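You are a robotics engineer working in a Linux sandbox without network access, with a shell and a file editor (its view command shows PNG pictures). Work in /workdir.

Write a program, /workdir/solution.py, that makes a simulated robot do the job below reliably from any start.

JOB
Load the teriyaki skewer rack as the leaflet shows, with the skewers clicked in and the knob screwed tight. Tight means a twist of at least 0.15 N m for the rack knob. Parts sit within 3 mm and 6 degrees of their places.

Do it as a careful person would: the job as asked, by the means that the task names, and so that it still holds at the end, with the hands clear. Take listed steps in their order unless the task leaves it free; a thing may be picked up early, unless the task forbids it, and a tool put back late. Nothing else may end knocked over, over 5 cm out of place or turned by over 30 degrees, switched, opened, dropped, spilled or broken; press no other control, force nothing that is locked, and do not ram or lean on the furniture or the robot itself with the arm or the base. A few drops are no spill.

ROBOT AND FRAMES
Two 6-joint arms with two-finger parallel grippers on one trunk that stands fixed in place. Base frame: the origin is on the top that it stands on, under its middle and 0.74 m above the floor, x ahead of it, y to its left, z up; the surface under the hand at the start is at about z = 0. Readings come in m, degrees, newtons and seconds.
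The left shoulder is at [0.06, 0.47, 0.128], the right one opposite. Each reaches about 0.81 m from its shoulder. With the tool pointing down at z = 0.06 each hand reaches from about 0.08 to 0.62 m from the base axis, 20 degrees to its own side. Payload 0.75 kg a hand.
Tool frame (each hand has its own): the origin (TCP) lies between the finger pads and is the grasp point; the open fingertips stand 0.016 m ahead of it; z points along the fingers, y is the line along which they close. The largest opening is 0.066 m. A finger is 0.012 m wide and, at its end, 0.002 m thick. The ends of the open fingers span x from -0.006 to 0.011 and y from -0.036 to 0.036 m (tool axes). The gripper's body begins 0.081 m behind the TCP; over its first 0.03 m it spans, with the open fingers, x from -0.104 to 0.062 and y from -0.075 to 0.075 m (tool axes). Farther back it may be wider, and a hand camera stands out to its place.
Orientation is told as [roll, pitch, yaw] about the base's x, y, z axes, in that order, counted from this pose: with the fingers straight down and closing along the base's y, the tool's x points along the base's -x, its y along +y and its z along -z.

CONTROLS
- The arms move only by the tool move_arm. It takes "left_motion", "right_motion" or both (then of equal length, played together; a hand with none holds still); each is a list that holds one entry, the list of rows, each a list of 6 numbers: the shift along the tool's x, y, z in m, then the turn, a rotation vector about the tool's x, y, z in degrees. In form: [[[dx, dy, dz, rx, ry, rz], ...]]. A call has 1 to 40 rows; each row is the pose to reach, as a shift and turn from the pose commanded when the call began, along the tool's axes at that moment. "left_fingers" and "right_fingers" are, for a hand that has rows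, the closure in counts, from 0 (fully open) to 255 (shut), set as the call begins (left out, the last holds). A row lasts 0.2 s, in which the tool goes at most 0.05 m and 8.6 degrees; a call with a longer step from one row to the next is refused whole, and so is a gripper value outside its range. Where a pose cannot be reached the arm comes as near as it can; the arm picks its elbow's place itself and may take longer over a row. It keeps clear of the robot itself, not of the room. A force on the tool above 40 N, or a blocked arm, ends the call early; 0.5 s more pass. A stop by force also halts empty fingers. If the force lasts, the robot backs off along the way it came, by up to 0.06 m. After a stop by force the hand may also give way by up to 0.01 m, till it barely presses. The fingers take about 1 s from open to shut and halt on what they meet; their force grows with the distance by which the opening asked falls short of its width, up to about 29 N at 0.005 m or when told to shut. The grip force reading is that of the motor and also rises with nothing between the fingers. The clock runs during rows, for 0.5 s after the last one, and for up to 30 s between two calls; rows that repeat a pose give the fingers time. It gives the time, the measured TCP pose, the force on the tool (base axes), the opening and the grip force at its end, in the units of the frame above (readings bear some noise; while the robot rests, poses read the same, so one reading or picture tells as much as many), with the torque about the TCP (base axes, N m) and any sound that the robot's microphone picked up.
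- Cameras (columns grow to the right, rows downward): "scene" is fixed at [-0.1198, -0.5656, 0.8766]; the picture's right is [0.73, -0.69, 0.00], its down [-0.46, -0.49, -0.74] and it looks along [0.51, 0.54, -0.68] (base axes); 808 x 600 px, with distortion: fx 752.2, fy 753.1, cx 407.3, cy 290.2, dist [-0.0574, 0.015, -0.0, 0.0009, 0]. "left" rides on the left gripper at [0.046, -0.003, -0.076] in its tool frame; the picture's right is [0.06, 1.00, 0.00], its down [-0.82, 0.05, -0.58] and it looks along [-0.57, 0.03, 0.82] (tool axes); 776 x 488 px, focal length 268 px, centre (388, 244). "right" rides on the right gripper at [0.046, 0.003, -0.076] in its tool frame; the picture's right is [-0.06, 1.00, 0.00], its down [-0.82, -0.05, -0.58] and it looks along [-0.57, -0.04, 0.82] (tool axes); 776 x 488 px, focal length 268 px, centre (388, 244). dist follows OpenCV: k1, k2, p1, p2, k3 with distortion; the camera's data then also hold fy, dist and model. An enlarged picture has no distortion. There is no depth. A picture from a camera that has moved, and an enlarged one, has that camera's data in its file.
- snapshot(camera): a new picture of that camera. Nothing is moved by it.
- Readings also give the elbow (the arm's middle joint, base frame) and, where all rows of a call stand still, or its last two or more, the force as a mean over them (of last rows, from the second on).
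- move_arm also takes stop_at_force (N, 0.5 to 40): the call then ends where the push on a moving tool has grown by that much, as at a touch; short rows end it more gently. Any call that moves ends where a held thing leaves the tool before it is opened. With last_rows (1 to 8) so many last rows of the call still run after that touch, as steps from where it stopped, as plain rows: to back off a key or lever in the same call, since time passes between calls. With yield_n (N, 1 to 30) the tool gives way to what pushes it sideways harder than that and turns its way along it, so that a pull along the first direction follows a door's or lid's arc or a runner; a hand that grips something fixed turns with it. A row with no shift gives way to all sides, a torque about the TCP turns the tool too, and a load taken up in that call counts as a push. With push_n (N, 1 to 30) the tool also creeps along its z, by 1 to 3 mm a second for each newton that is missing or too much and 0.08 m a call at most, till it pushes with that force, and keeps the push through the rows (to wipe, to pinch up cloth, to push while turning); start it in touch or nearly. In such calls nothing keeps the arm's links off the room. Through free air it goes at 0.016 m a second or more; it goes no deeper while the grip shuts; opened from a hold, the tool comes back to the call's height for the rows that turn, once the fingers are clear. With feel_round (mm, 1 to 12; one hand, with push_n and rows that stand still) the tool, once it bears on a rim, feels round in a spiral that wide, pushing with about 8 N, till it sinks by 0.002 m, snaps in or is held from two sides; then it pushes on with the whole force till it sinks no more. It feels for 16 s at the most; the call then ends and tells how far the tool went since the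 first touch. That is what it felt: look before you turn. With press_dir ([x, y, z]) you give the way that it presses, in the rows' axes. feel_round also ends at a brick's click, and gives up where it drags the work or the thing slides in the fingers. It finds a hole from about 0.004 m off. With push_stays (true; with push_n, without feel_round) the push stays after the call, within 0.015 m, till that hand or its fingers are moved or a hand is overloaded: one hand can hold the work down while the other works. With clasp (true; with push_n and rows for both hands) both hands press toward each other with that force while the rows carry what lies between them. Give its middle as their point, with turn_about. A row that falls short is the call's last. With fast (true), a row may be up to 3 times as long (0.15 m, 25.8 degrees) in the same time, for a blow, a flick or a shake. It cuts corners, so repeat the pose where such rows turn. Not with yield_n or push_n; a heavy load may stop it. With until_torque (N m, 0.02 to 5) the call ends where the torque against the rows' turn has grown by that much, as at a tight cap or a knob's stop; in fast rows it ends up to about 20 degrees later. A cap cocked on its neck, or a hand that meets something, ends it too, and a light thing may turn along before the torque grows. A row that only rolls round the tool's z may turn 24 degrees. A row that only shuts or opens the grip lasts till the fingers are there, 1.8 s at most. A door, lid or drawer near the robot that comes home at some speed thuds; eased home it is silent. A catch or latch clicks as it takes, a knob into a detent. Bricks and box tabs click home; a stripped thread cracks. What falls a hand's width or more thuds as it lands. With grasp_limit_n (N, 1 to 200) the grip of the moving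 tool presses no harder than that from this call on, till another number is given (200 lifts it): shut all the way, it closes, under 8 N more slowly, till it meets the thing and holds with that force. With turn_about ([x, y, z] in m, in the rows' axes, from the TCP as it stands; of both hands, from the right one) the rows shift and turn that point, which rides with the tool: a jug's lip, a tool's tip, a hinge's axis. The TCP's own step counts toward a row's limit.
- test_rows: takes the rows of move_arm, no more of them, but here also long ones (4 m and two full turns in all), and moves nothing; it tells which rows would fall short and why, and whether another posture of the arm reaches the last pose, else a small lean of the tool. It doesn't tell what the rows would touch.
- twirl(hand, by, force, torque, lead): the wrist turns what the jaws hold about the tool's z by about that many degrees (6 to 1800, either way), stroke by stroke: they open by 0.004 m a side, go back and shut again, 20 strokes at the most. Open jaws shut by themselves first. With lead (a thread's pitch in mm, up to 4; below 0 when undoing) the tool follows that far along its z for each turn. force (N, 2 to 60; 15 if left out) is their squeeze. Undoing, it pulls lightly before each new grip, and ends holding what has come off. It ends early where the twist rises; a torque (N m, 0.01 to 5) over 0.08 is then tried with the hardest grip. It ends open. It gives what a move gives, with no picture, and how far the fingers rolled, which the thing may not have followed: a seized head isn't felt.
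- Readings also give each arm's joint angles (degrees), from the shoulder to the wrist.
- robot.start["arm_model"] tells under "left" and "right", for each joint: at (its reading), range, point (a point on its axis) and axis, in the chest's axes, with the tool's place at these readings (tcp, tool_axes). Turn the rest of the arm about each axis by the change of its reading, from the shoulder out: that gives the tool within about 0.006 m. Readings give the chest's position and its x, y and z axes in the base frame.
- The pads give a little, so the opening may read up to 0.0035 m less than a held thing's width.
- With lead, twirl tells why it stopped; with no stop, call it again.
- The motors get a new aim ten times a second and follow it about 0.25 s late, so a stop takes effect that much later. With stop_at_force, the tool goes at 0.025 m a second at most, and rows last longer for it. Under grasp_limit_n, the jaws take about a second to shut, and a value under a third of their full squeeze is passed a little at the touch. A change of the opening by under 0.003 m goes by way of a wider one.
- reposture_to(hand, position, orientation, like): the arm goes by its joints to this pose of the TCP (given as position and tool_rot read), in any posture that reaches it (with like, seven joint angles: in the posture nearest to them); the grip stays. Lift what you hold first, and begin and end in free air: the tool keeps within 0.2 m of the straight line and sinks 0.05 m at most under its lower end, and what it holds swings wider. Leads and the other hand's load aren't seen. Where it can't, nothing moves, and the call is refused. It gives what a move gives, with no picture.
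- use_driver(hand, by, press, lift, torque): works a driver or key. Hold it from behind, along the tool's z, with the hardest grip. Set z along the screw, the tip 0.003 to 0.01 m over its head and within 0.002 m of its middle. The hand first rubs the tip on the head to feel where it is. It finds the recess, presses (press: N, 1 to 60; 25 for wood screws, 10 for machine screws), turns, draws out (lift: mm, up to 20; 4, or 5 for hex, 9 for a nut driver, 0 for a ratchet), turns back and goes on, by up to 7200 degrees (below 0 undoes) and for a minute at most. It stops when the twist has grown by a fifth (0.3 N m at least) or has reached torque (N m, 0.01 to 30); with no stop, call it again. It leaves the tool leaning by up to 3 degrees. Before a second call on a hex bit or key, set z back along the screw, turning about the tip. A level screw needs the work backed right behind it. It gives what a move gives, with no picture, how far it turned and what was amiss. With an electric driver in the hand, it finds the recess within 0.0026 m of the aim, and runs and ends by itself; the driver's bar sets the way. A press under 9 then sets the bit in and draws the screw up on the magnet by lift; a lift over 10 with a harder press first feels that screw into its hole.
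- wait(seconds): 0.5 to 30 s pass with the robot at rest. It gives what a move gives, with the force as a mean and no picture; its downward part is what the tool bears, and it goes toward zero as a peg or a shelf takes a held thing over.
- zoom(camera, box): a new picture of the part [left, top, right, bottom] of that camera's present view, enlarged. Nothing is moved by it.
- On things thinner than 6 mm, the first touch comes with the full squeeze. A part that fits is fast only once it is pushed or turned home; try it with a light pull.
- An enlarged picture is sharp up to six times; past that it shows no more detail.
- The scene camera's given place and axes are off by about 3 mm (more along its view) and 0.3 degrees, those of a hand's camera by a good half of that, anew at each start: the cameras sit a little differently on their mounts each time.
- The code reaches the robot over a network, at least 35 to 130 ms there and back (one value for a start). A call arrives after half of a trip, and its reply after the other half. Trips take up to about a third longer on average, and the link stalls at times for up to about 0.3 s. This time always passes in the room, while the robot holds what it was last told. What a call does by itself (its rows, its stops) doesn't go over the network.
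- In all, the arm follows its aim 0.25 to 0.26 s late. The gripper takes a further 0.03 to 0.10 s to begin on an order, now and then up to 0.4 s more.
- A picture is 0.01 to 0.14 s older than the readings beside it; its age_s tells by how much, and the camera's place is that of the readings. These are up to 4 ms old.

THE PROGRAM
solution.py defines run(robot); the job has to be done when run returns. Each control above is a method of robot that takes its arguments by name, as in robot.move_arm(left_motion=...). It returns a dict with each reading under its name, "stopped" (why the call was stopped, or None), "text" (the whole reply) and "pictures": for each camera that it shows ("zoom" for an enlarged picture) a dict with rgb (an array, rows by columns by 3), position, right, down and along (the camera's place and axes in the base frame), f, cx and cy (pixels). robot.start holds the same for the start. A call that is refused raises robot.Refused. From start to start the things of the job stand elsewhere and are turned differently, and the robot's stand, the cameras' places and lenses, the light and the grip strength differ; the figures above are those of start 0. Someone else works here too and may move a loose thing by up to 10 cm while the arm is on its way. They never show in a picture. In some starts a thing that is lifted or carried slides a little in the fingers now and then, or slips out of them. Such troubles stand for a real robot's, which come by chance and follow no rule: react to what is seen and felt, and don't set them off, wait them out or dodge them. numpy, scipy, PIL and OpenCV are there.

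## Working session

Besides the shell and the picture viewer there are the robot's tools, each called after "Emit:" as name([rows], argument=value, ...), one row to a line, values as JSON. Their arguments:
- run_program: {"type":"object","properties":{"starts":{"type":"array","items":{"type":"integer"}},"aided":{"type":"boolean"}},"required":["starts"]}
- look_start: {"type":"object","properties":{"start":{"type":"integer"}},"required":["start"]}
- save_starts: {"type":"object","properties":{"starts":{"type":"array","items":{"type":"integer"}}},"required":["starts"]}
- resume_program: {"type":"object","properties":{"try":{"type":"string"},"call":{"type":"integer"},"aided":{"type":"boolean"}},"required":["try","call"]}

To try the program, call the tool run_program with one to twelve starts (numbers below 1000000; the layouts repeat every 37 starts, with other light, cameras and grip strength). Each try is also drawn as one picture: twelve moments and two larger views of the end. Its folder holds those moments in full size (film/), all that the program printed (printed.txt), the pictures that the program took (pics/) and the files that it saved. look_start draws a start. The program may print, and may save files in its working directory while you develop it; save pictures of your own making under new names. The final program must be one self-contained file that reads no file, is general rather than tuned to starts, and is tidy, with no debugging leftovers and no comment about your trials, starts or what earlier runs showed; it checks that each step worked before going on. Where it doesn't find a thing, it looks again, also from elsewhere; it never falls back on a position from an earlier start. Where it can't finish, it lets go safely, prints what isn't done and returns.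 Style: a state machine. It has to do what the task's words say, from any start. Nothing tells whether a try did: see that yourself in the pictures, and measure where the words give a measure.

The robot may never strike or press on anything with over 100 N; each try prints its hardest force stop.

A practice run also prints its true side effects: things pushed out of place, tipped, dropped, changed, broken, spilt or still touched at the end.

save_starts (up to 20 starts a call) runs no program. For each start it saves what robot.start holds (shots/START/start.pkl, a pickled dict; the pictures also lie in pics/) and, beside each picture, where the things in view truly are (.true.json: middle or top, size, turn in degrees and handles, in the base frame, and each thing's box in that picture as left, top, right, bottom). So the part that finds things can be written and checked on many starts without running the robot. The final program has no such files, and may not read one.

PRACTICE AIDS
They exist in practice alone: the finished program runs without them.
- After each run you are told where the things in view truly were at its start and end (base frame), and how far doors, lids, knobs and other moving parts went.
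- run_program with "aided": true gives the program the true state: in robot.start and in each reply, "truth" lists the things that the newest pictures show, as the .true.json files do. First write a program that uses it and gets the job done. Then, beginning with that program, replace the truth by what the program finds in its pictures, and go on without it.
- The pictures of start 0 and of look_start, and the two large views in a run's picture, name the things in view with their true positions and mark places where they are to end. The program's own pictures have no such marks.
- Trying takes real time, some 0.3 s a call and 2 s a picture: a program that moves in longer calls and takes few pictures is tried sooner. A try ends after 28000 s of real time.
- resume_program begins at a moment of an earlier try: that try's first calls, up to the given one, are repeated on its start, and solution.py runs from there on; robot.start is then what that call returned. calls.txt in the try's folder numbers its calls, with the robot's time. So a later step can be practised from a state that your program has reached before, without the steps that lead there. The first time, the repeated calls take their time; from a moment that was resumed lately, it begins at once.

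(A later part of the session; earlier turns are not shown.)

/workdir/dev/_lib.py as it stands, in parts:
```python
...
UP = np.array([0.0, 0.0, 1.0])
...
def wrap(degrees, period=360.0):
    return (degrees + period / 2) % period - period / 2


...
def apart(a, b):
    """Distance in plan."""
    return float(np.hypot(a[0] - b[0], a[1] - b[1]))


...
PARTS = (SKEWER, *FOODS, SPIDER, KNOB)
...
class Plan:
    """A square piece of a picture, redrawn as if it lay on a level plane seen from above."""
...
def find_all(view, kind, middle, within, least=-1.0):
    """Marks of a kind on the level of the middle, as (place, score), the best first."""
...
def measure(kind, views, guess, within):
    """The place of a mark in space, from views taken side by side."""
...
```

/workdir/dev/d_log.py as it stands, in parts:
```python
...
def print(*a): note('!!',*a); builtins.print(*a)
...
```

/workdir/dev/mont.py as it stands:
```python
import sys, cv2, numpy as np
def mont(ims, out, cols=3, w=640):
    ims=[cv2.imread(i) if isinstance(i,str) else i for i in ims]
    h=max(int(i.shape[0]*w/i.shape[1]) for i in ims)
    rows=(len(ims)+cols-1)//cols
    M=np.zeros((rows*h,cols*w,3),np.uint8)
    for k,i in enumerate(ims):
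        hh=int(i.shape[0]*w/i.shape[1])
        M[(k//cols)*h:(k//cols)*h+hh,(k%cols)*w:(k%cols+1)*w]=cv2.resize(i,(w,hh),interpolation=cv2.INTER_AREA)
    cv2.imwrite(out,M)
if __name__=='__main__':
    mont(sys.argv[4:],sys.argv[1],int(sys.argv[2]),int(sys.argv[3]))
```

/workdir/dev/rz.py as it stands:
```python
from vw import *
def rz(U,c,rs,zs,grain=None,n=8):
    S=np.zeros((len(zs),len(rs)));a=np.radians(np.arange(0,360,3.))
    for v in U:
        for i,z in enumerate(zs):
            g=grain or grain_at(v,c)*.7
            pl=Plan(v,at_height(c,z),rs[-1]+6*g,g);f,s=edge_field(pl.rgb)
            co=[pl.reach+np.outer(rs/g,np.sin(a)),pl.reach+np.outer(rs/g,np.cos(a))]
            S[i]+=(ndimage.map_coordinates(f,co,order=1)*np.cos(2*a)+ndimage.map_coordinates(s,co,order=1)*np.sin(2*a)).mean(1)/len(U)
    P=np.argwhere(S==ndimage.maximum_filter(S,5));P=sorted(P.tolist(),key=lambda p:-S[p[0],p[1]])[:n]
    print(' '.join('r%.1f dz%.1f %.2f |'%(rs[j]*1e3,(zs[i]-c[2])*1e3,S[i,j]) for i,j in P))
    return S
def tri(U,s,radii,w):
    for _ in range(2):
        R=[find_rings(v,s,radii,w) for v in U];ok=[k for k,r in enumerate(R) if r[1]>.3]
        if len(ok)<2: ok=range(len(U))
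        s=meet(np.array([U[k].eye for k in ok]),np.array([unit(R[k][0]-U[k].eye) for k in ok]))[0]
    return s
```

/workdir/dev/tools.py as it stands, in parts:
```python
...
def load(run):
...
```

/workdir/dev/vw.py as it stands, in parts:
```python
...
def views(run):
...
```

View /workdir/pics/m1.png

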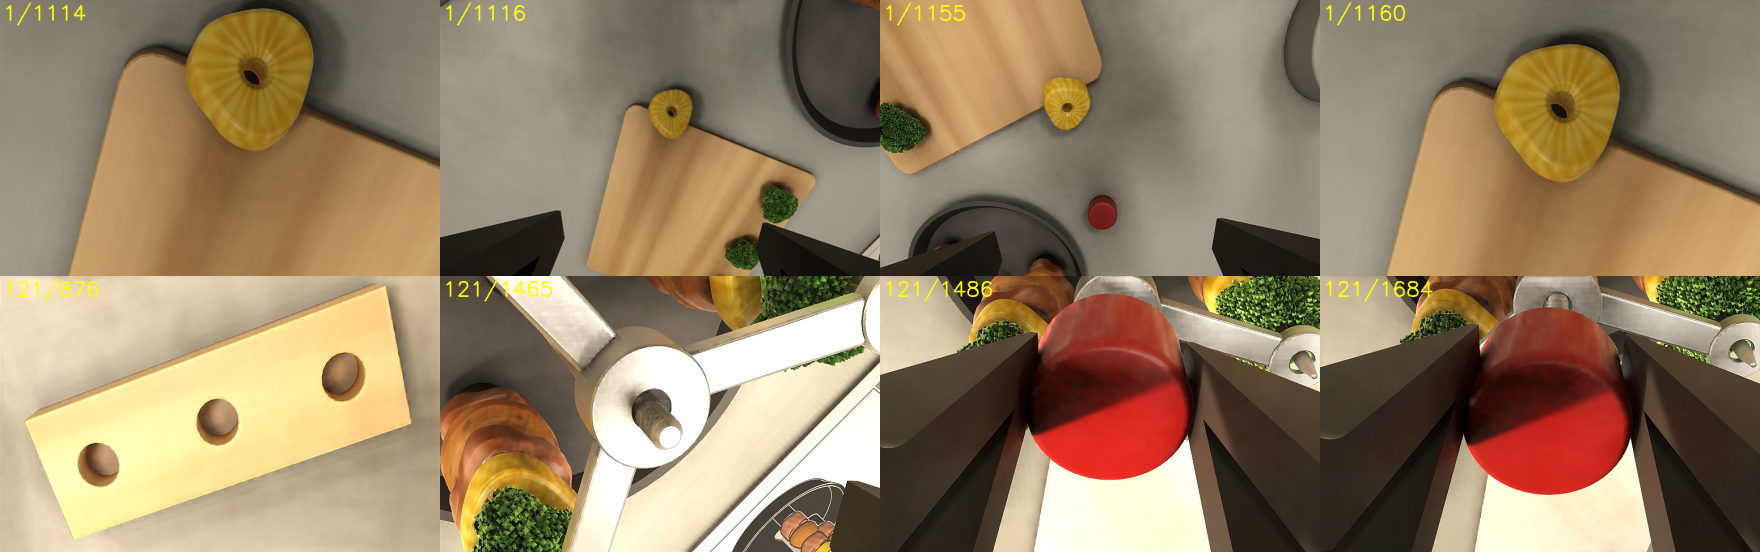

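```bash
cd /workdir/dev; cat > t1.py <<'E'
from rz import *
import io,contextlib
RUNS=['023_start0','024_start0']+['029_start%d'%s for s in (1,3,7,41,121)]
K={k.name:k for k in PARTS}
D=[]
for run in RUNS:
    V=views(run)
    for i,v in enumerate(V[:-2]):
        if v.by=='approach' and V[i+1].by=='approach' and v.kind in K:
            k=K[v.kind]
            try: m=measure(k,[v,V[i+1]],v.args[0],.014)
            except Setback: continue
            D.append((run,i,k.name,m))
pickle.dump(D,open('marks.pkl','wb'))
rs=np.arange(3,7,.1)/1e3;dz=np.arange(-4,3.1,.25)/1e3
for name in ('chicken','mushroom','pineapple','broccoli'):
    T=0;n=0;cur=None
    for run,i,k,m in D:
        if k!=name: continue
        if cur!=run: V=views(run);cur=run
        with contextlib.redirect_stdout(io.StringIO()): T=T+rz(V[i:i+2],m,rs,m[2]+dz,.0002);n+=1
    T/=n;P=np.argwhere(T==ndimage.maximum_filter(T,5));P=sorted(P.tolist(),key=lambda p:-T[p[0],p[1]])[:4]
    print(name,n,' '.join('r%.1f dz%.2f %.2f |'%(rs[j]*1e3,dz[i]*1e3,T[i,j]) for i,j in P),'z',np.percentile([m[2]*1e3 for _,_,k,m in D if k==name],[10,50,90]))
E
python t1.py 2>&1 | grep -v warn
```

```text
chicken 42 r4.1 dz-0.50 0.75 | r5.5 dz1.50 0.53 | r3.0 dz3.00 0.12 | z [30.09 31.56 32.7 ]
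mushroom 24 r4.0 dz0.00 0.76 | r4.5 dz1.00 0.58 | r3.0 dz3.00 0.25 | r6.9 dz-4.00 0.14 | z [29.48 31.7  33.59]
pineapple 18 r4.0 dz-1.75 0.71 | r5.8 dz0.25 0.37 | r3.8 dz3.00 0.13 | r3.0 dz1.75 -0.02 | z [24.47 25.35 28.02]
broccoli 15 r4.0 dz0.00 0.36 | r5.8 dz-2.50 0.09 | r3.0 dz-1.50 0.06 | r6.9 dz-4.00 0.05 | z [42.47 42.96 46.33]
```

```bash
cd /workdir/dev; cat > t1.py <<'E'
from vw import *
D=pickle.load(open('marks.pkl','rb'));K={k.name:k for k in PARTS}
VAR={'chicken':[((.0043,0),(.0057,0)),((.0041,.0005),),((.0041,.0005),(.0055,-.0015))],'mushroom':[((.0041,0),),((.004,0),)],'pineapple':[((.0039,.0017),),((.004,.0017),(.0058,0))]}
R={};C={};cur=None
for run,i,k,m in D:
    if cur!=run: V=views(run);cur=run
    if k in VAR:
        for v in V[i+2:i+4]:
            if v.by!='look_at_held': continue
            g=v.tcp-K[k].hold*UP
            for rings in VAR[k]:
                P=list(itertools.islice(find_all(v,K[k]._replace(rings=rings,surround=(),hues=None),g,.012),20))
                s2=max([s for p,s in P if apart(p,P[0][0])>.003]+[0])
                R.setdefault((k,rings),[]).append((P[0][1],s2))
    if k in VAR or k=='knob':
        for v in V[i-1:i+1]:
            pl=Plan(v,m,.02,.0004);rr=np.hypot(pl.x,pl.y);c=(pl.rgb/v.cast)[(rr>.006)&(rr<.012)].mean(0)
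            C.setdefault((k,run[4:]),[]).append(cv2.cvtColor(np.float32([[c]]),cv2.COLOR_RGB2HSV)[0,0])
for k,r in R.items():
    r=np.array(r);print(k,len(r),np.percentile(r[:,0],[0,10,50]),'margin',np.percentile(r[:,0]-r[:,1],[0,10,50]),'false max',r[:,1].max().round(2))
for k in sorted(C):
    c=np.array(C[k]);c[:,0]=wrap(c[:,0]);print(k[0][:3],k[1][5:],'h%.0f-%.0f s%.2f-%.2f v%.0f-%.0f'%tuple(np.c_[c.min(0),c.max(0)].ravel()),end=' | ')
E
python t1.py 2>&1 | grep -v warn
```

```text
('chicken', ((0.0043, 0), (0.0057, 0))) 80 [0.19 0.26 0.35] margin [0.   0.03 0.14] false max 0.29
('chicken', ((0.0041, 0.0005),)) 80 [0.37 0.47 0.64] margin [0.   0.12 0.35] false max 0.46
('chicken', ((0.0041, 0.0005), (0.0055, -0.0015))) 80 [0.31 0.4  0.51] margin [0.08 0.16 0.28] false max 0.35
('mushroom', ((0.0041, 0),)) 42 [0.28 0.32 0.49] margin [0.02 0.08 0.23] false max 0.39
('mushroom', ((0.004, 0),)) 42 [0.29 0.32 0.5 ] margin [0.01 0.07 0.25] false max 0.38
('pineapple', ((0.0039, 0.0017),)) 31 [0.39 0.43 0.54] margin [0.11 0.17 0.31] false max 0.31
('pineapple', ((0.004, 0.0017), (0.0058, 0))) 31 [0.26 0.32 0.44] margin [0.02 0.09 0.19] false max 0.28
chi 0 h14-17 s0.29-0.43 v114-176 | chi 1 h11-18 s0.20-0.48 v97-187 | chi 121 h16-20 s0.09-0.38 v182-228 | chi 3 h14-17 s0.28-0.39 v136-200 | chi 41 h12-16 s0.24-0.43 v118-178 | chi 7 h13-17 s0.23-0.49 v105-178 | kno 121 h-1-1 s0.59-0.69 v181-226 | mus 0 h31-33 s0.45-0.54 v146-193 | mus 1 h31-33 s0.44-0.53 v135-200 | mus 121 h35-69 s0.25-0.49 v209-234 | mus 3 h31-32 s0.44-0.54 v151-185 | mus 41 h31-32 s0.46-0.55 v118-196 | mus 7 h32-33 s0.48-0.52 v149-188 | pin 0 h45-48 s0.52-0.72 v168-227 | pin 1 h44-48 s0.55-0.72 v148-210 | pin 121 h50-69 s0.39-0.66 v222-246 | pin 3 h44-46 s0.55-0.73 v148-208 | 
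```

```bash
cd /workdir/dev; cat > t1.py <<'E'
import re,glob,numpy as np
fl=[];
for fn in ['/workdir/runs/023_start0/out.txt']+sorted(glob.glob('/workdir/runs/029_*/out.txt')):
    num=lambda l:[float(x) for x in re.findall(r'-?\d+\.?\d*',l.split(']',1)[1])]
    for l in open(fn):
        if 'measure skewer' in l: m=num(l)
        if '] rack [' in l: r=num(l)
        if '] held' in l: h=num(l)
        if '] socket' in l: s=num(l)
        if 'in socket' in l: print(fn[23:-8],'z',m[2],m[3:5],'rack',r[2],'held',h[-5:-1],'sock',s[:2],s[3],'click',num(l)[2],num(l)[5])
        if '] lags' in l:
            x=[tuple(map(float,t.split('/'))) for t in l.split()[2:]]
            if x[-1][0]<4.7 and len(x)>5: fl+=[(a,b) for a,b in x[:-3]]
fl=np.array(fl);print(len(fl),np.percentile(fl,[50,90,99,100],axis=0).T)
E
python t1.py; grep -h -B8 "fell short" ../runs/029_start7/out.txt | cut -c1-120 | tail -7; grep -h "seen" ../runs/029_start{7,41}/out.txt | grep -E "ch\((18|19|20).,4[4-7]" | cut -c1-100
```

```text
0 z 24.21 [0.45, 0.5] rack 29.55 held [-1.17, -0.8, 0.32, 0.57] sock [-0.42, 0.07] 0.35 click -1.16 7.9
0 z 24.61 [0.44, 0.48] rack 29.55 held [-0.1, -1.68, 0.03, 0.41] sock [-0.54, 0.11] 0.38 click -0.02 3.8
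0 z 19.98 [0.47, 0.47] rack 29.55 held [-1.01, 0.07, 0.27, 0.49] sock [-0.41, 0.21] 0.38 click -5.5 10.0
1 z 27.07 [0.37, 0.44] rack 30.93 held [1.38, 0.87, -0.37, 0.53] sock [-0.38, 0.27] 0.35 click 1.85 7.3
1 z 26.82 [0.4, 0.41] rack 30.93 held [2.88, 0.87, -0.78, 0.46] sock [-0.22, 0.3] 0.33 click 1.26 -0.4
1 z 26.81 [0.42, 0.45] rack 30.93 held [0.64, 1.01, -0.17, 0.48] sock [-0.42, 0.23] 0.36 click 1.35 7.9
121 z 29.08 [0.35, 0.43] rack 32.84 held [-0.65, 1.69, 0.17, 0.55] sock [-0.91, 0.11] 0.37 click 1.36 6.3
121 z 29.62 [0.37, 0.41] rack 32.84 held [0.53, 1.68, -0.15, 0.48] sock [-0.85, 0.14] 0.37 click 1.11 4.6
121 z 29.0 [0.42, 0.46] rack 32.84 held [0.87, 1.84, -0.25, 0.48] sock [-1.17, 0.49] 0.36 click 1.07 9.1
2 z 21.67 [0.36, 0.38] rack 31.8 held [-0.61, 0.49, 0.16, 0.42] sock [-0.22, 1.44] 0.3 click 14.78 7.4
2 z 21.67 [0.36, 0.38] rack 31.8 held [5.27, -0.35, -1.42, 0.46] sock [0.41, 0.72] 0.26 click -5.24 6.3
2 z 26.7 [0.43, 0.45] rack 31.8 held [1.57, 0.38, -0.42, 0.44] sock [0.19, 0.6] 0.28 click 0.03 6.4
2 z 26.31 [0.46, 0.48] rack 31.8 held [3.66, 0.42, -0.98, 0.36] sock [-0.0, 0.45] 0.3 click 22.4 14.1
2 z 26.31 [0.46, 0.48] rack 31.8 held [5.81, 1.71, -1.45, 0.38] sock [0.33, 0.46] 0.32 click 1.98 10.7
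2 z 26.31 [0.46, 0.48] rack 31.8 held [6.38, -0.34, -1.67, 0.3] sock [0.29, 0.04] 0.33 click 1.95 8.4
3 z 27.14 [0.41, 0.46] rack 32.74 held [0.57, -0.05, -0.15, 0.57] sock [-0.4, 0.38] 0.38 click -0.3 5.3
3 z 26.97 [0.42, 0.46] rack 32.74 held [1.62, -0.15, -0.44, 0.45] sock [-0.15, 0.54] 0.41 click -0.69 5.9
3 z 26.45 [0.41, 0.47] rack 32.74 held [1.42, 0.12, -0.38, 0.49] sock [-0.59, 0.56] 0.39 click -0.96 10.2
41 z 25.26 [0.4, 0.45] rack 29.03 held [0.99, -1.18, -0.27, 0.56] sock [-0.06, 0.13] 0.35 click 0.66 4.6
41 z 25.8 [0.38, 0.44] rack 29.03 held [0.96, -1.32, -0.26, 0.48] sock [-0.14, 0.02] 0.33 click 1.17 7.3
41 z 24.95 [0.41, 0.46] rack 29.03 held [0.87, -1.19, -0.23, 0.49] sock [0.02, 0.22] 0.31 click 0.28 5.9
7 z 27.94 [0.41, 0.45] rack 31.72 held [1.07, 1.57, -0.29, 0.54] sock [-0.63, 0.37] 0.34 click 2.35 0.7
7 z 27.68 [0.39, 0.46] rack 31.72 held [0.92, 1.44, -0.25, 0.44] sock [-0.59, 0.27] 0.35 click 0.78 7.2
7 z 27.59 [0.41, 0.49] rack 31.72 held [-0.75, 1.7, 0.2, 0.45] sock [-0.75, 0.03] 0.36 click 1.0 0.7
367 [[0.1   1.4   3.104 4.   ]
 [2.    3.    4.    5.   ]]
[695] seen sp(418,492)
[697] seen ch(190,455) kn(196,217)
[697] ===== 9 chicken 2 clock 929.5 real 834
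[837] grasp left [190.33 455.37  32.  ] 23 -160
[839] seen ch(190,455)
[841]   >> move_arm None ['left hand out of reach, approached as far as the arm can: row 6 (row 6: joint 6 at its end (1
[841] !! approach: the arm fell short
[697] seen ch(190,455) kn(196,217)
[839] seen ch(190,455)
[667] seen ch(200,462)
```

```bash
cd /workdir/dev && ls && cat p1_arm.py
```

```text
_lib.py
ba.py
ba_003_start0_left.pkl
ba_003_start1_left.pkl
ba_003_start2_left.pkl
ba_003_start4_left.pkl
ba_004_start1_left.pkl
ba_004_start4_left.pkl
ba_004_start5_left.pkl
build.sh
d_log.py
e1.py
e10.py
e11.py
e12.py
e2.py
e3.py
e4.py
e5.py
e6.py
e7.py
e8.py
e9.py
e_head0.py
ed.py
fit1.py
fit2.py
lg.py
marks.pkl
mont.py
o.sh
p1_arm.py
p2_vision.py
p3_task.py
pl.py
pm.py
rz.py
sagfit.py
sagfit2.py
show.py
sv.py
t1.py
t2.py
t3.py
t4.py
t5.py
tools.py
vw.py
x_core.py
"""Loads the teriyaki skewer rack: skewers, five layers of food, top spider, knob."""
import itertools
from typing import NamedTuple

import cv2
import numpy as np
from scipy import ndimage
from scipy.linalg import block_diag
from scipy.optimize import least_squares
from scipy.spatial.transform import Rotation

UP = np.array([0.0, 0.0, 1.0])
TOOL_DOWN = np.diag([-1.0, 1.0, -1.0])
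FULL_GAP = 0.066
TRAVEL_HEIGHT = 0.235


class Setback(Exception):
    """A step did not work out and has to be begun again."""


# ---------------------------------------------------------------- geometry

def turn(vector):
    return cv2.Rodrigues(np.asarray(vector, float))[0]


def turn_vector(matrix):
    return Rotation.from_matrix(matrix).as_rotvec()


def attitude(heading, tilt=0.0, spin=0.0, roll=0.0):
    """Tool axes: fingers down, leaning along the heading by tilt, across it by roll."""
    lean = Rotation.from_euler("ZXY", [heading, roll, -tilt], degrees=True).as_matrix()
    return lean @ turn(UP * np.radians(spin)) @ TOOL_DOWN


def unit(vector):
    return vector / np.linalg.norm(vector, axis=-1, keepdims=True)


def toward(degrees):
    angle = np.radians(degrees)
    return np.stack([np.cos(angle), np.sin(angle), 0.0 * angle], axis=-1)


def bearing(vector):
    return np.degrees(np.arctan2(vector[1], vector[0]))


def wrap(degrees, period=360.0):
    return (degrees + period / 2) % period - period / 2


def at_height(point, z):
    return np.array([point[0], point[1], z])


def apart(a, b):
    """Distance in plan."""
    return float(np.hypot(a[0] - b[0], a[1] - b[1]))


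def off_segment(points, start, end):
    """Distance of points from a line segment."""
    span = end - start
    part = np.clip((points - start) @ span / (span @ span + 1e-12), 0, 1)
    return np.linalg.norm(points - start - np.outer(part, span), axis=1)


def camera_pose(picture):
    axes = np.array([picture["right"], picture["down"], picture["along"]]).T
    return np.array(picture["position"]), turn(turn_vector(axes))


class View:
    """A picture together with the pose of the camera that took it."""

    def __init__(self, picture, arm):
        self.rgb, self.cast, self.joints = np.asarray(picture["rgb"]), arm.cast, arm.joints
        self.focal = picture["f"]
        self.centre = np.array([picture["cx"], picture["cy"]]) - 0.5
        self.size = np.array(self.rgb.shape[1::-1])
        self.place((arm.tcp, arm.axes), arm.mount(arm.errors))

    def place(self, tool, mount):
        self.tcp, self.tool_axes = tool
        self.eye = self.tcp + self.tool_axes @ mount[0]
        self.axes = self.tool_axes @ mount[1]

    def project(self, points):
        local = (np.asarray(points) - self.eye) @ self.axes
        return local[..., :2] / np.maximum(local[..., 2:], 1e-3) * self.focal + self.centre

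    def holds(self, pixels):
        return ((pixels > 1) & (pixels < self.size - 2)).all(axis=-1)


# -------------------------------------------------------------------- arms

class Arm:
    """One arm, moved in true coordinates through its calibrated joint offsets."""

    STICTION = np.radians([0.28, 0.22, 0.5, 0.17, 0.1, 0.3])
    STICTION_BY_LOAD = np.array([0, 0.41, 0, 0, 0.3, 0])
    SOFTNESS = np.array([[0, 0, 0], [3.3, 1.7, 1.3], [0, 2.3, 0], [0, 0, 2.05], [0, 0, 2.05], [0, 0, 0]])
    FINGER_BOXES = np.array([[[-8, 0, 4], [11, 8, 16]], [[-16, 0, -14], [16, 16, 4]],
                             [[-22, 0, -32], [22, 24, -14]], [[-28, 0, -73], [28, 28, -32]]]) / 1000
    BODY_BOXES = np.array([[[-34, 0, -110], [34, 77, -73]], [[0, 0, -95], [63, 12, -70]],
                           [[-116, 0, -200], [30, 30, -92]]]) / 1000

    def __init__(self, robot, side):
        self.robot, self.side = robot, side
        sign = 1.0 if side == "left" else -1.0
        self.shoulder = np.array([0.06, 0.47 * sign, 0.128])
        self.joint_signs = np.array([-sign, 1, 1, -sign, 1, -sign])
        self.errors = np.zeros(15)
        self.read(robot.start)
        eye, axes = camera_pose(robot.start["pictures"][side])
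        self.told_mount = (eye - self.tcp) @ self.axes, self.axes.T @ axes
        self.nominal_mount = np.array([0.0464, -0.0028 * sign, -0.0761]), self.told_mount[1]
        self.bias = np.zeros(6)
        self.command = self.command_for(self.joints)
        self.cast = np.ones(3)

    def chain(self, joints):
        """TCP, tool axes, and a point on each joint's axis with that axis."""
        links = ([0, 0, 0], [0.06, 0, 0.3], [0, 0, 0.3], [0, 0, 0], [0, 0, 0], [0, 0, 0.1997])
        point, frame, points, axes = self.shoulder, np.eye(3), [], []
        for angle, index, link in zip(joints, (2, 1, 1, 2, 1, 2), links):
            points.append(point)
            axes.append(frame[:, index])
            frame = frame @ turn(np.eye(3)[index] * angle)
            point = point + frame @ link
        return point, frame, np.array(points), np.array(axes)

    def solve(self, position, axes, seed):
        joints = np.array(seed)
        for _ in range(40):
            tcp, frame, points, hinges = self.chain(joints)
            miss = np.r_[position - tcp, turn_vector(axes @ frame.T)]
            if np.abs(miss).max() < 1e-6:
                break
            jacobian = np.r_[np.cross(hinges, tcp - points).T, hinges.T]
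            step = np.linalg.solve(jacobian.T @ jacobian + 1e-5 * np.eye(6), jacobian.T @ miss)
            joints += step * min(1.0, 0.4 / np.abs(step).max())
        return joints

    def joint_error(self, joints, errors):
        """Zero offsets plus the bending of shoulder, elbow and wrist under the arm's weight."""
        tcp, _, points, hinges = self.chain(joints)
        lever = np.einsum("ij,ij->i", hinges, np.cross((points[4] + tcp) / 2 - points, -UP))
        error = errors[:6].copy()
        error[[1, 2, 4]] += lever[[1, 2, 4]] * errors[12:15]
        return error

    def true_pose(self, joints, errors):
        return self.chain(joints + self.joint_error(joints, errors))[:2]

    def mount(self, errors):
        return self.nominal_mount[0] + errors[6:9], turn(errors[9:12]) @ self.nominal_mount[1]

    def joints_for(self, position, axes, seed):
        true = self.solve(position, axes, seed)
        return true - self.joint_error(true, self.errors)

    def read(self, reply):
        side = self.side
        axes = Rotation.from_euler("xyz", reply[side + "_tool_rot"], degrees=True).as_matrix() @ TOOL_DOWN
        coarse = np.radians(np.delete(reply[side + "_joint angles"], 2)) * self.joint_signs
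        self.joints = self.solve(np.array(reply[side + "_position"]), axes, coarse)
        self.tcp, self.axes = self.true_pose(self.joints, self.errors)
        self.gap = reply[side + "_finger_gap"]
        self.force = np.array(reply.get(side + "_mean force", reply[side + "_wrist_force"]))
        self.reply = reply

    def command_for(self, joints, lead=0.0):
        """The command that holds these joints up; a lead of +-1 also overcomes their friction."""
        tcp, _, points, hinges = self.chain(joints)
        levers = hinges @ np.cross(np.diff([points[1], points[2], points[4], tcp], axis=0), UP).T
        sag = np.radians((self.SOFTNESS * levers).sum(axis=1))
        return joints + sag + self.bias + lead * (self.STICTION + self.STICTION_BY_LOAD * np.abs(sag))

    def rows(self, commands):
        origin, frame = self.chain(self.command)[:2]
        return {self.side + "_motion": [[
            np.r_[(pose[0] - origin) @ frame, np.degrees(turn_vector(frame.T @ pose[1]))].tolist()
            for pose in map(self.chain, commands)]]}

    def play(self, commands, gap=None, **options):
        if gap is not None:
            options[self.side + "_fingers"] = int(round(255 * (1 - min(gap / FULL_GAP, 1))))
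        for first in range(0, len(commands), 40):
            batch = commands[first:first + 40]
            self.read(self.robot.move_arm(**self.rows(batch), **options))
            self.command = batch[-1]
            if self.reply["stopped"] or "out of reach" in self.reply["text"]:
                self.bias = np.zeros(6)
                self.command = self.joints if self.reply["stopped"] else self.command_for(self.joints)
                raise Setback(self.reply["stopped"] or "the arm fell short")

    def line(self, start, position, axes, step):
        """Joint values along the straight way from the joints start to a true pose."""
        origin, frame = self.true_pose(start, self.errors)
        swing = turn_vector(frame.T @ axes)
        count = int(max(np.linalg.norm(position - origin) / step, np.degrees(np.linalg.norm(swing)) / 6.5)) + 1
        way = [start]
        for part in np.arange(1, count + 1) / count:
            way.append(self.joints_for(origin + part * (position - origin), frame @ turn(part * swing), way[-1]))
        return way[1:]

    def move(self, *poses, step=0.03, learn=0.3, **options):
        """Goes straight through true poses and learns a share of the miss that is left at the end."""
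        way = [self.joints]
        for position, axes in poses:
            way += self.line(way[-1], np.asarray(position, float), axes, step)
        lead, commands = np.zeros(6), [self.command_for(self.joints)] if len(way) > 3 else []
        for before, joints in zip(way, way[1:]):
            lead = np.clip(lead + 5 * (joints - before) / self.STICTION, -1, 1)
            commands.append(self.command_for(joints, lead))
        self.play(commands + commands[-1:], **options)
        self.bias += learn * np.clip(way[-1] - self.joints, -0.02, 0.02)

    def reaches(self, position, axes):
        return np.linalg.norm(position - 0.2 * axes[:, 2] - self.shoulder) < 0.592

    def heading_to(self, place):
        return bearing(place - self.shoulder)

    def above(self, place, axes, height=TRAVEL_HEIGHT):
        """The pose at a height over a place, drawn in toward the shoulder as far as the reach demands."""
        position = at_height(place, height)
        while not self.reaches(position, axes):
            position = position - 0.004 * toward(self.heading_to(place))
        return position, axes

    def route(self, place, axes, height=TRAVEL_HEIGHT):
        """Poses that rise clear of everything and go over a place, turning the wrist the way that is open."""
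        start, end = self.above(self.tcp, self.axes), self.above(place, axes, height)
        poses = [start] if self.tcp[2] < TRAVEL_HEIGHT - 0.008 else []
        first, last = (wrap(bearing(frame[:, 1]) - 90 - self.heading_to(position)) for position, frame in (start, end))
        for part in np.linspace(0, 1, int(abs(last - first) / 100) + 2)[1:-1]:
            position = start[0] + part * (end[0] - start[0])
            heading = self.heading_to(position) + first + part * (last - first)
            poses.append(self.above(position, attitude(heading, np.degrees(np.arccos(min(-axes[2, 2], 1))))))
        return poses + [end]

    def travel(self, place, axes, height=TRAVEL_HEIGHT, **options):
        self.move(*self.route(place, axes, height), **options)

    def watch(self, place, ahead=0.0, aside=0.0, height=TRAVEL_HEIGHT):
        """Points the open hand at a place from over it, or from as near as the reach allows."""
        heading = self.heading_to(place)
        for ahead in np.arange(ahead, -0.4, -0.005):
            position = at_height(place + ahead * toward(heading) + aside * toward(heading + 90), height)
            tilt, roll = -np.degrees(np.arctan2([ahead, aside], height - place[2] + 0.04))
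            if self.reaches(position, attitude(heading, tilt, roll=roll)):
                break
        self.travel(position, attitude(heading, tilt, roll=roll), height, gap=FULL_GAP)

    def clearance(self, position, axes, gap, balls):
        """The least distance of hand and forearm from balls given as rows of x, y, z, radius."""
        local = (balls[:, :3] - position) @ axes
        local[:, 1] = np.abs(local[:, 1])
        boxes = np.r_[self.FINGER_BOXES + [0, gap / 2, 0], self.BODY_BOXES]
        outside = np.maximum(boxes[:, 0, None] - local, local - boxes[:, 1, None]).clip(0)
        points = self.chain(self.solve(position, axes, self.posture(position, axes)))[2]
        forearm = off_segment(balls[:, :3], points[2], points[4]) - 0.045
        return (np.minimum(np.linalg.norm(outside, axis=-1).min(axis=0), forearm) - balls[:, 3]).min()

    def posture(self, position, axes):
        """Rough joint values for a pose, with the elbow up."""
        heading = self.heading_to(position - 0.2 * axes[:, 2])
        return np.radians([heading, 30, 80, 0, 60, wrap(heading + 90 - bearing(axes[:, 1]))])

    def can_take(self, poses, gap, balls):
        """Whether the poses are within reach and clear of the balls and of the robot itself."""
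        if not all(self.reaches(*pose) and self.clearance(*pose, gap, balls) > 0.003 for pose in poses):
            return False
        position, axes = poses[-1]
        overrun = position - 0.006 * UP - 0.002 * toward(self.heading_to(position)), axes
        commands = [self.command_for(self.joints_for(*pose, self.posture(*pose)))
                    for pose in self.route(*poses[0]) + poses + [overrun]]
        return self.side + " hand would fall short" not in self.robot.test_rows(**self.rows(commands))

    def come_down(self, position, axes, tolerance=0.0012):
        """Arrives from above in short steps, so that friction drags the same way all along."""
        for _ in range(4):
            for rise in (0.012, 0.006, 0.002):
                self.move((position + rise * UP, axes), step=0.012, learn=0.5)
            for _ in range(3):
                if self.tcp[2] > position[2] + 0.0007:
                    self.move((position, axes), learn=0.4)
            if apart(self.tcp, position) < tolerance and abs(self.tcp[2] - position[2]) < 0.0015:
                return

    def lower(self, position, axes):
        """Sinks toward a pose in short steps, until the tool stays well behind or something snaps in."""
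        lags = []  # note
        for z in np.linspace(self.tcp[2], position[2], int(abs(self.tcp[2] - position[2]) / 0.0025) + 2)[1:]:
            self.move((at_height(position, z), axes), learn=0)
            lags.append('%.1f/%.0f' % ((self.tcp[2] - z) * 1e3, self.force[2]))  # note
            if self.tcp[2] - z > 0.0047 or "snap" in self.reply["text"]:
                break
        note('lags', *lags)

    def seek(self, position, axes):
        """Circles ever wider with a light push until the held part has sunk below a pose; tells whether it has."""
        for angle in range(0, 1440, 50):
            note('seek', angle, (self.tcp - position) * 1e3, self.force)
            if self.tcp[2] < position[2]:
                return True
            place = position + (0.0008 + angle * 1.6e-6) * toward(angle)
            self.move((at_height(place, self.tcp[2] - 0.003), axes), learn=0)
        return False

    def grip(self, gap, **options):
        """Sets the fingers and waits until they have come to rest."""
        self.play([self.command_for(self.joints)], gap, **options)
        for _ in range(4):
            before = self.gap
            self.read(self.robot.wait(seconds=0.5))
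            if abs(self.gap - before) < 0.0005:
                return

    def view_of(self, picture):
        """Places a picture by the pose that comes with it, since the arm creeps after a move."""
        eye, axes = camera_pose(picture)
        axes = axes @ self.told_mount[1].T
        self.joints = self.solve(eye - axes @ self.told_mount[0], axes, self.joints)
        self.tcp, self.axes = self.true_pose(self.joints, self.errors)
        return View(picture, self)

    def look(self):
        return self.view_of(self.robot.snapshot(camera=self.side)["pictures"][self.side])

    def look_closely(self, points, margin):
        """An enlarged picture that holds the points with a margin (m) around them."""
        whole = View(self.robot.start["pictures"][self.side], self)
        offsets = margin * np.r_[np.eye(3), -np.eye(3)] @ whole.axes.T
        pixels = whole.project(np.reshape(points, (-1, 1, 3)) + offsets).reshape(-1, 2)
        low, high = pixels.min(axis=0), pixels.max(axis=0)
        half = whole.size / 2 * np.clip(((high - low) / whole.size).max(), 1 / 6, 1.0)
        middle = np.clip((low + high) / 2, half, whole.size - half)
        box = [int(round(edge)) for edge in np.r_[middle - half, middle + half]]
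        return self.view_of(self.robot.zoom(camera=self.side, box=box)["pictures"]["zoom"])


# ------------------------------------------------------------- calibration

def find_features(view):
    """SIFT features of the picture's stereographic map, which turning the camera leaves alike."""
    scale, half = 2.4 * view.focal, np.array([345, 260])

    def flat(mapped):
        radial = (mapped - half) / scale
        return 2 * radial / (1 - (radial ** 2).sum(axis=-1, keepdims=True))

    grid = np.dstack(np.meshgrid(np.arange(2 * half[0]), np.arange(2 * half[1])))
    source = (flat(grid) * view.focal + view.centre).astype(np.float32)
    grey = cv2.remap(cv2.cvtColor(view.rgb, cv2.COLOR_RGB2GRAY), source, None, cv2.INTER_CUBIC)
    inside = ((source > 8) & (source < view.size - 8)).all(axis=-1).astype(np.uint8)
    sift = cv2.SIFT_create(1500, contrastThreshold=0.015, enable_precise_upscale=True)
    keys, descriptors = sift.detectAndCompute(grey, inside)
    return flat(np.array([key.pt for key in keys]).reshape(-1, 2)), descriptors


def find_tracks(views):
    """Features seen in three views or more, each as a list of (view index, image direction)."""
    features = [find_features(view) for view in views]
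    parent = {}

    def root(node):
        while parent.setdefault(node, node) != node:
            node = parent[node]
        return node

    for i, j in itertools.combinations(range(len(views)), 2):
        (here, first), (there, second) = features[i], features[j]
        if min(len(here), len(there)) < 20:
            continue
        pairs = np.array([(best.queryIdx, best.trainIdx) for best, other in cv2.BFMatcher().knnMatch(first, second, k=2)
                          if best.distance < 0.75 * other.distance
                          and np.abs(here[best.queryIdx] - there[best.trainIdx]).max() > 0.01])
        if len(pairs) < 20:
            continue
        fits = cv2.findEssentialMat(here[pairs[:, 0]], there[pairs[:, 1]], np.eye(3),
                                    cv2.USAC_ACCURATE, 0.999, 1 / views[i].focal)[1]
        if fits is not None and fits.sum() >= 15:
            for a, b in pairs[fits[:, 0] > 0]:
                parent[root((i, a))] = root((j, b))
    groups = {}
    for node in list(parent):
        groups.setdefault(root(node), []).append(node)
    return [[(i, features[i][0][k]) for i, k in group] for group in groups.values()
            if len({i for i, _ in group}) == len(group) >= 3]


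def meet(eyes, rays):
    """The point nearest to all the rays, and how firmly they fix it."""
    across = np.eye(3) - np.einsum("ki,kj->kij", rays, rays)
    total = across.sum(axis=0) + 1e-9 * np.eye(3)
    return np.linalg.solve(total, np.einsum("kij,kj->i", across, eyes)), np.linalg.eigvalsh(total)[0]


def calibrate(arm, views):
    """Bundle adjustment of the arm's errors; returns how many sightings agree with the result."""
    points, sightings = [], []
    for track in find_tracks(views):
        eyes = np.array([views[i].eye for i, _ in track])
        rays = np.array([unit(views[i].axes @ np.r_[seen, 1.0]) for i, seen in track])
        point, firmness = meet(eyes, rays)
        if firmness > 0.01 and ((point - eyes) * rays).sum(axis=1).min() > 0.08:
            sightings += [(i, len(points), seen) for i, seen in track]
            points.append(point)
    if len(points) < 30:
        return 0
    points = np.array(points)
    view_of, point_of, seen = (np.array(column) for column in zip(*sightings))
    count, size = len(views), len(arm.errors)
    spread = np.r_[0.001, 0.008, 0.008, 0.06, 0.03, 0.06, [0.002] * 3, [0.005] * 3, 0.01, 0.01, 0.02,
                   np.tile([0.00015] * 3 + [0.0007] * 3, count)]
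    state = np.r_[arm.errors, np.zeros(6 * count)]

    def cameras(values):
        for view, slack in zip(views, values[size:].reshape(-1, 6)):
            tcp, axes = arm.true_pose(view.joints, values)
            view.place((tcp + slack[:3], turn(slack[3:]) @ axes), arm.mount(values))
        return np.array([view.eye for view in views]), np.array([view.axes for view in views])

    def gather(index, values, length):
        total = np.zeros((length,) + values.shape[1:])
        np.add.at(total, index, values)
        return total

    for step in range(20):
        eyes, axes = cameras(state)
        if step % 10 == 0:
            nudged = [cameras(state + 1e-5 * nudge) for nudge in np.eye(len(state))]
            by_state = np.array([np.c_[e - eyes, turn_vector(a @ axes.transpose(0, 2, 1))].ravel()
                                 for e, a in nudged]).T / 1e-5
        offset = points[point_of] - eyes[view_of]
        local = np.einsum("kij,ki->kj", axes[view_of], offset)
        miss = (local[:, :2] / local[:, 2:] - seen) * views[0].focal
        by_local = np.concatenate([np.tile(np.eye(2), (len(local), 1, 1)), -local[:, :2, None] / local[:, 2:, None]], 2)
        by_point = views[0].focal / local[:, 2:, None] * by_local @ axes[view_of].transpose(0, 2, 1)
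        by_camera = np.concatenate([-by_point, np.cross(by_point, offset[:, None])], axis=2)
        weight = (10 / (1 + (miss ** 2).sum(axis=1) / max(0.5, 10 * 0.7 ** step) ** 2))[:, None, None]
        point_t, camera_t = weight * by_point.transpose(0, 2, 1), weight * by_camera.transpose(0, 2, 1)
        inverse = np.linalg.inv(gather(point_of, point_t @ by_point, len(points)) + 100 * np.eye(3))
        point_slope = gather(point_of, point_t @ miss[..., None], len(points))
        mixed = np.zeros((len(points), count, 6, 3))
        mixed[point_of, view_of] = camera_t @ by_point
        mixed = mixed.reshape(len(points), -1, 3)
        reduced = (block_diag(*gather(view_of, camera_t @ by_camera, count))
                   - np.tensordot(mixed @ inverse, mixed, ([0, 2], [0, 2])))
        slope = (gather(view_of, camera_t @ miss[..., None], count).ravel()
                 - (mixed @ inverse @ point_slope).sum(axis=0).ravel())
        change = -np.linalg.solve(by_state.T @ reduced @ by_state + np.diag(spread ** -2),
                                  by_state.T @ slope + state / spread ** 2)
        points -= (inverse @ (point_slope + (by_state @ change @ mixed)[..., None]))[..., 0]
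        state += change
    cameras(state)
    arm.errors = state[:size]
    arm.read(arm.reply)
    return int((np.linalg.norm(miss, axis=1) < 0.8).sum())
```

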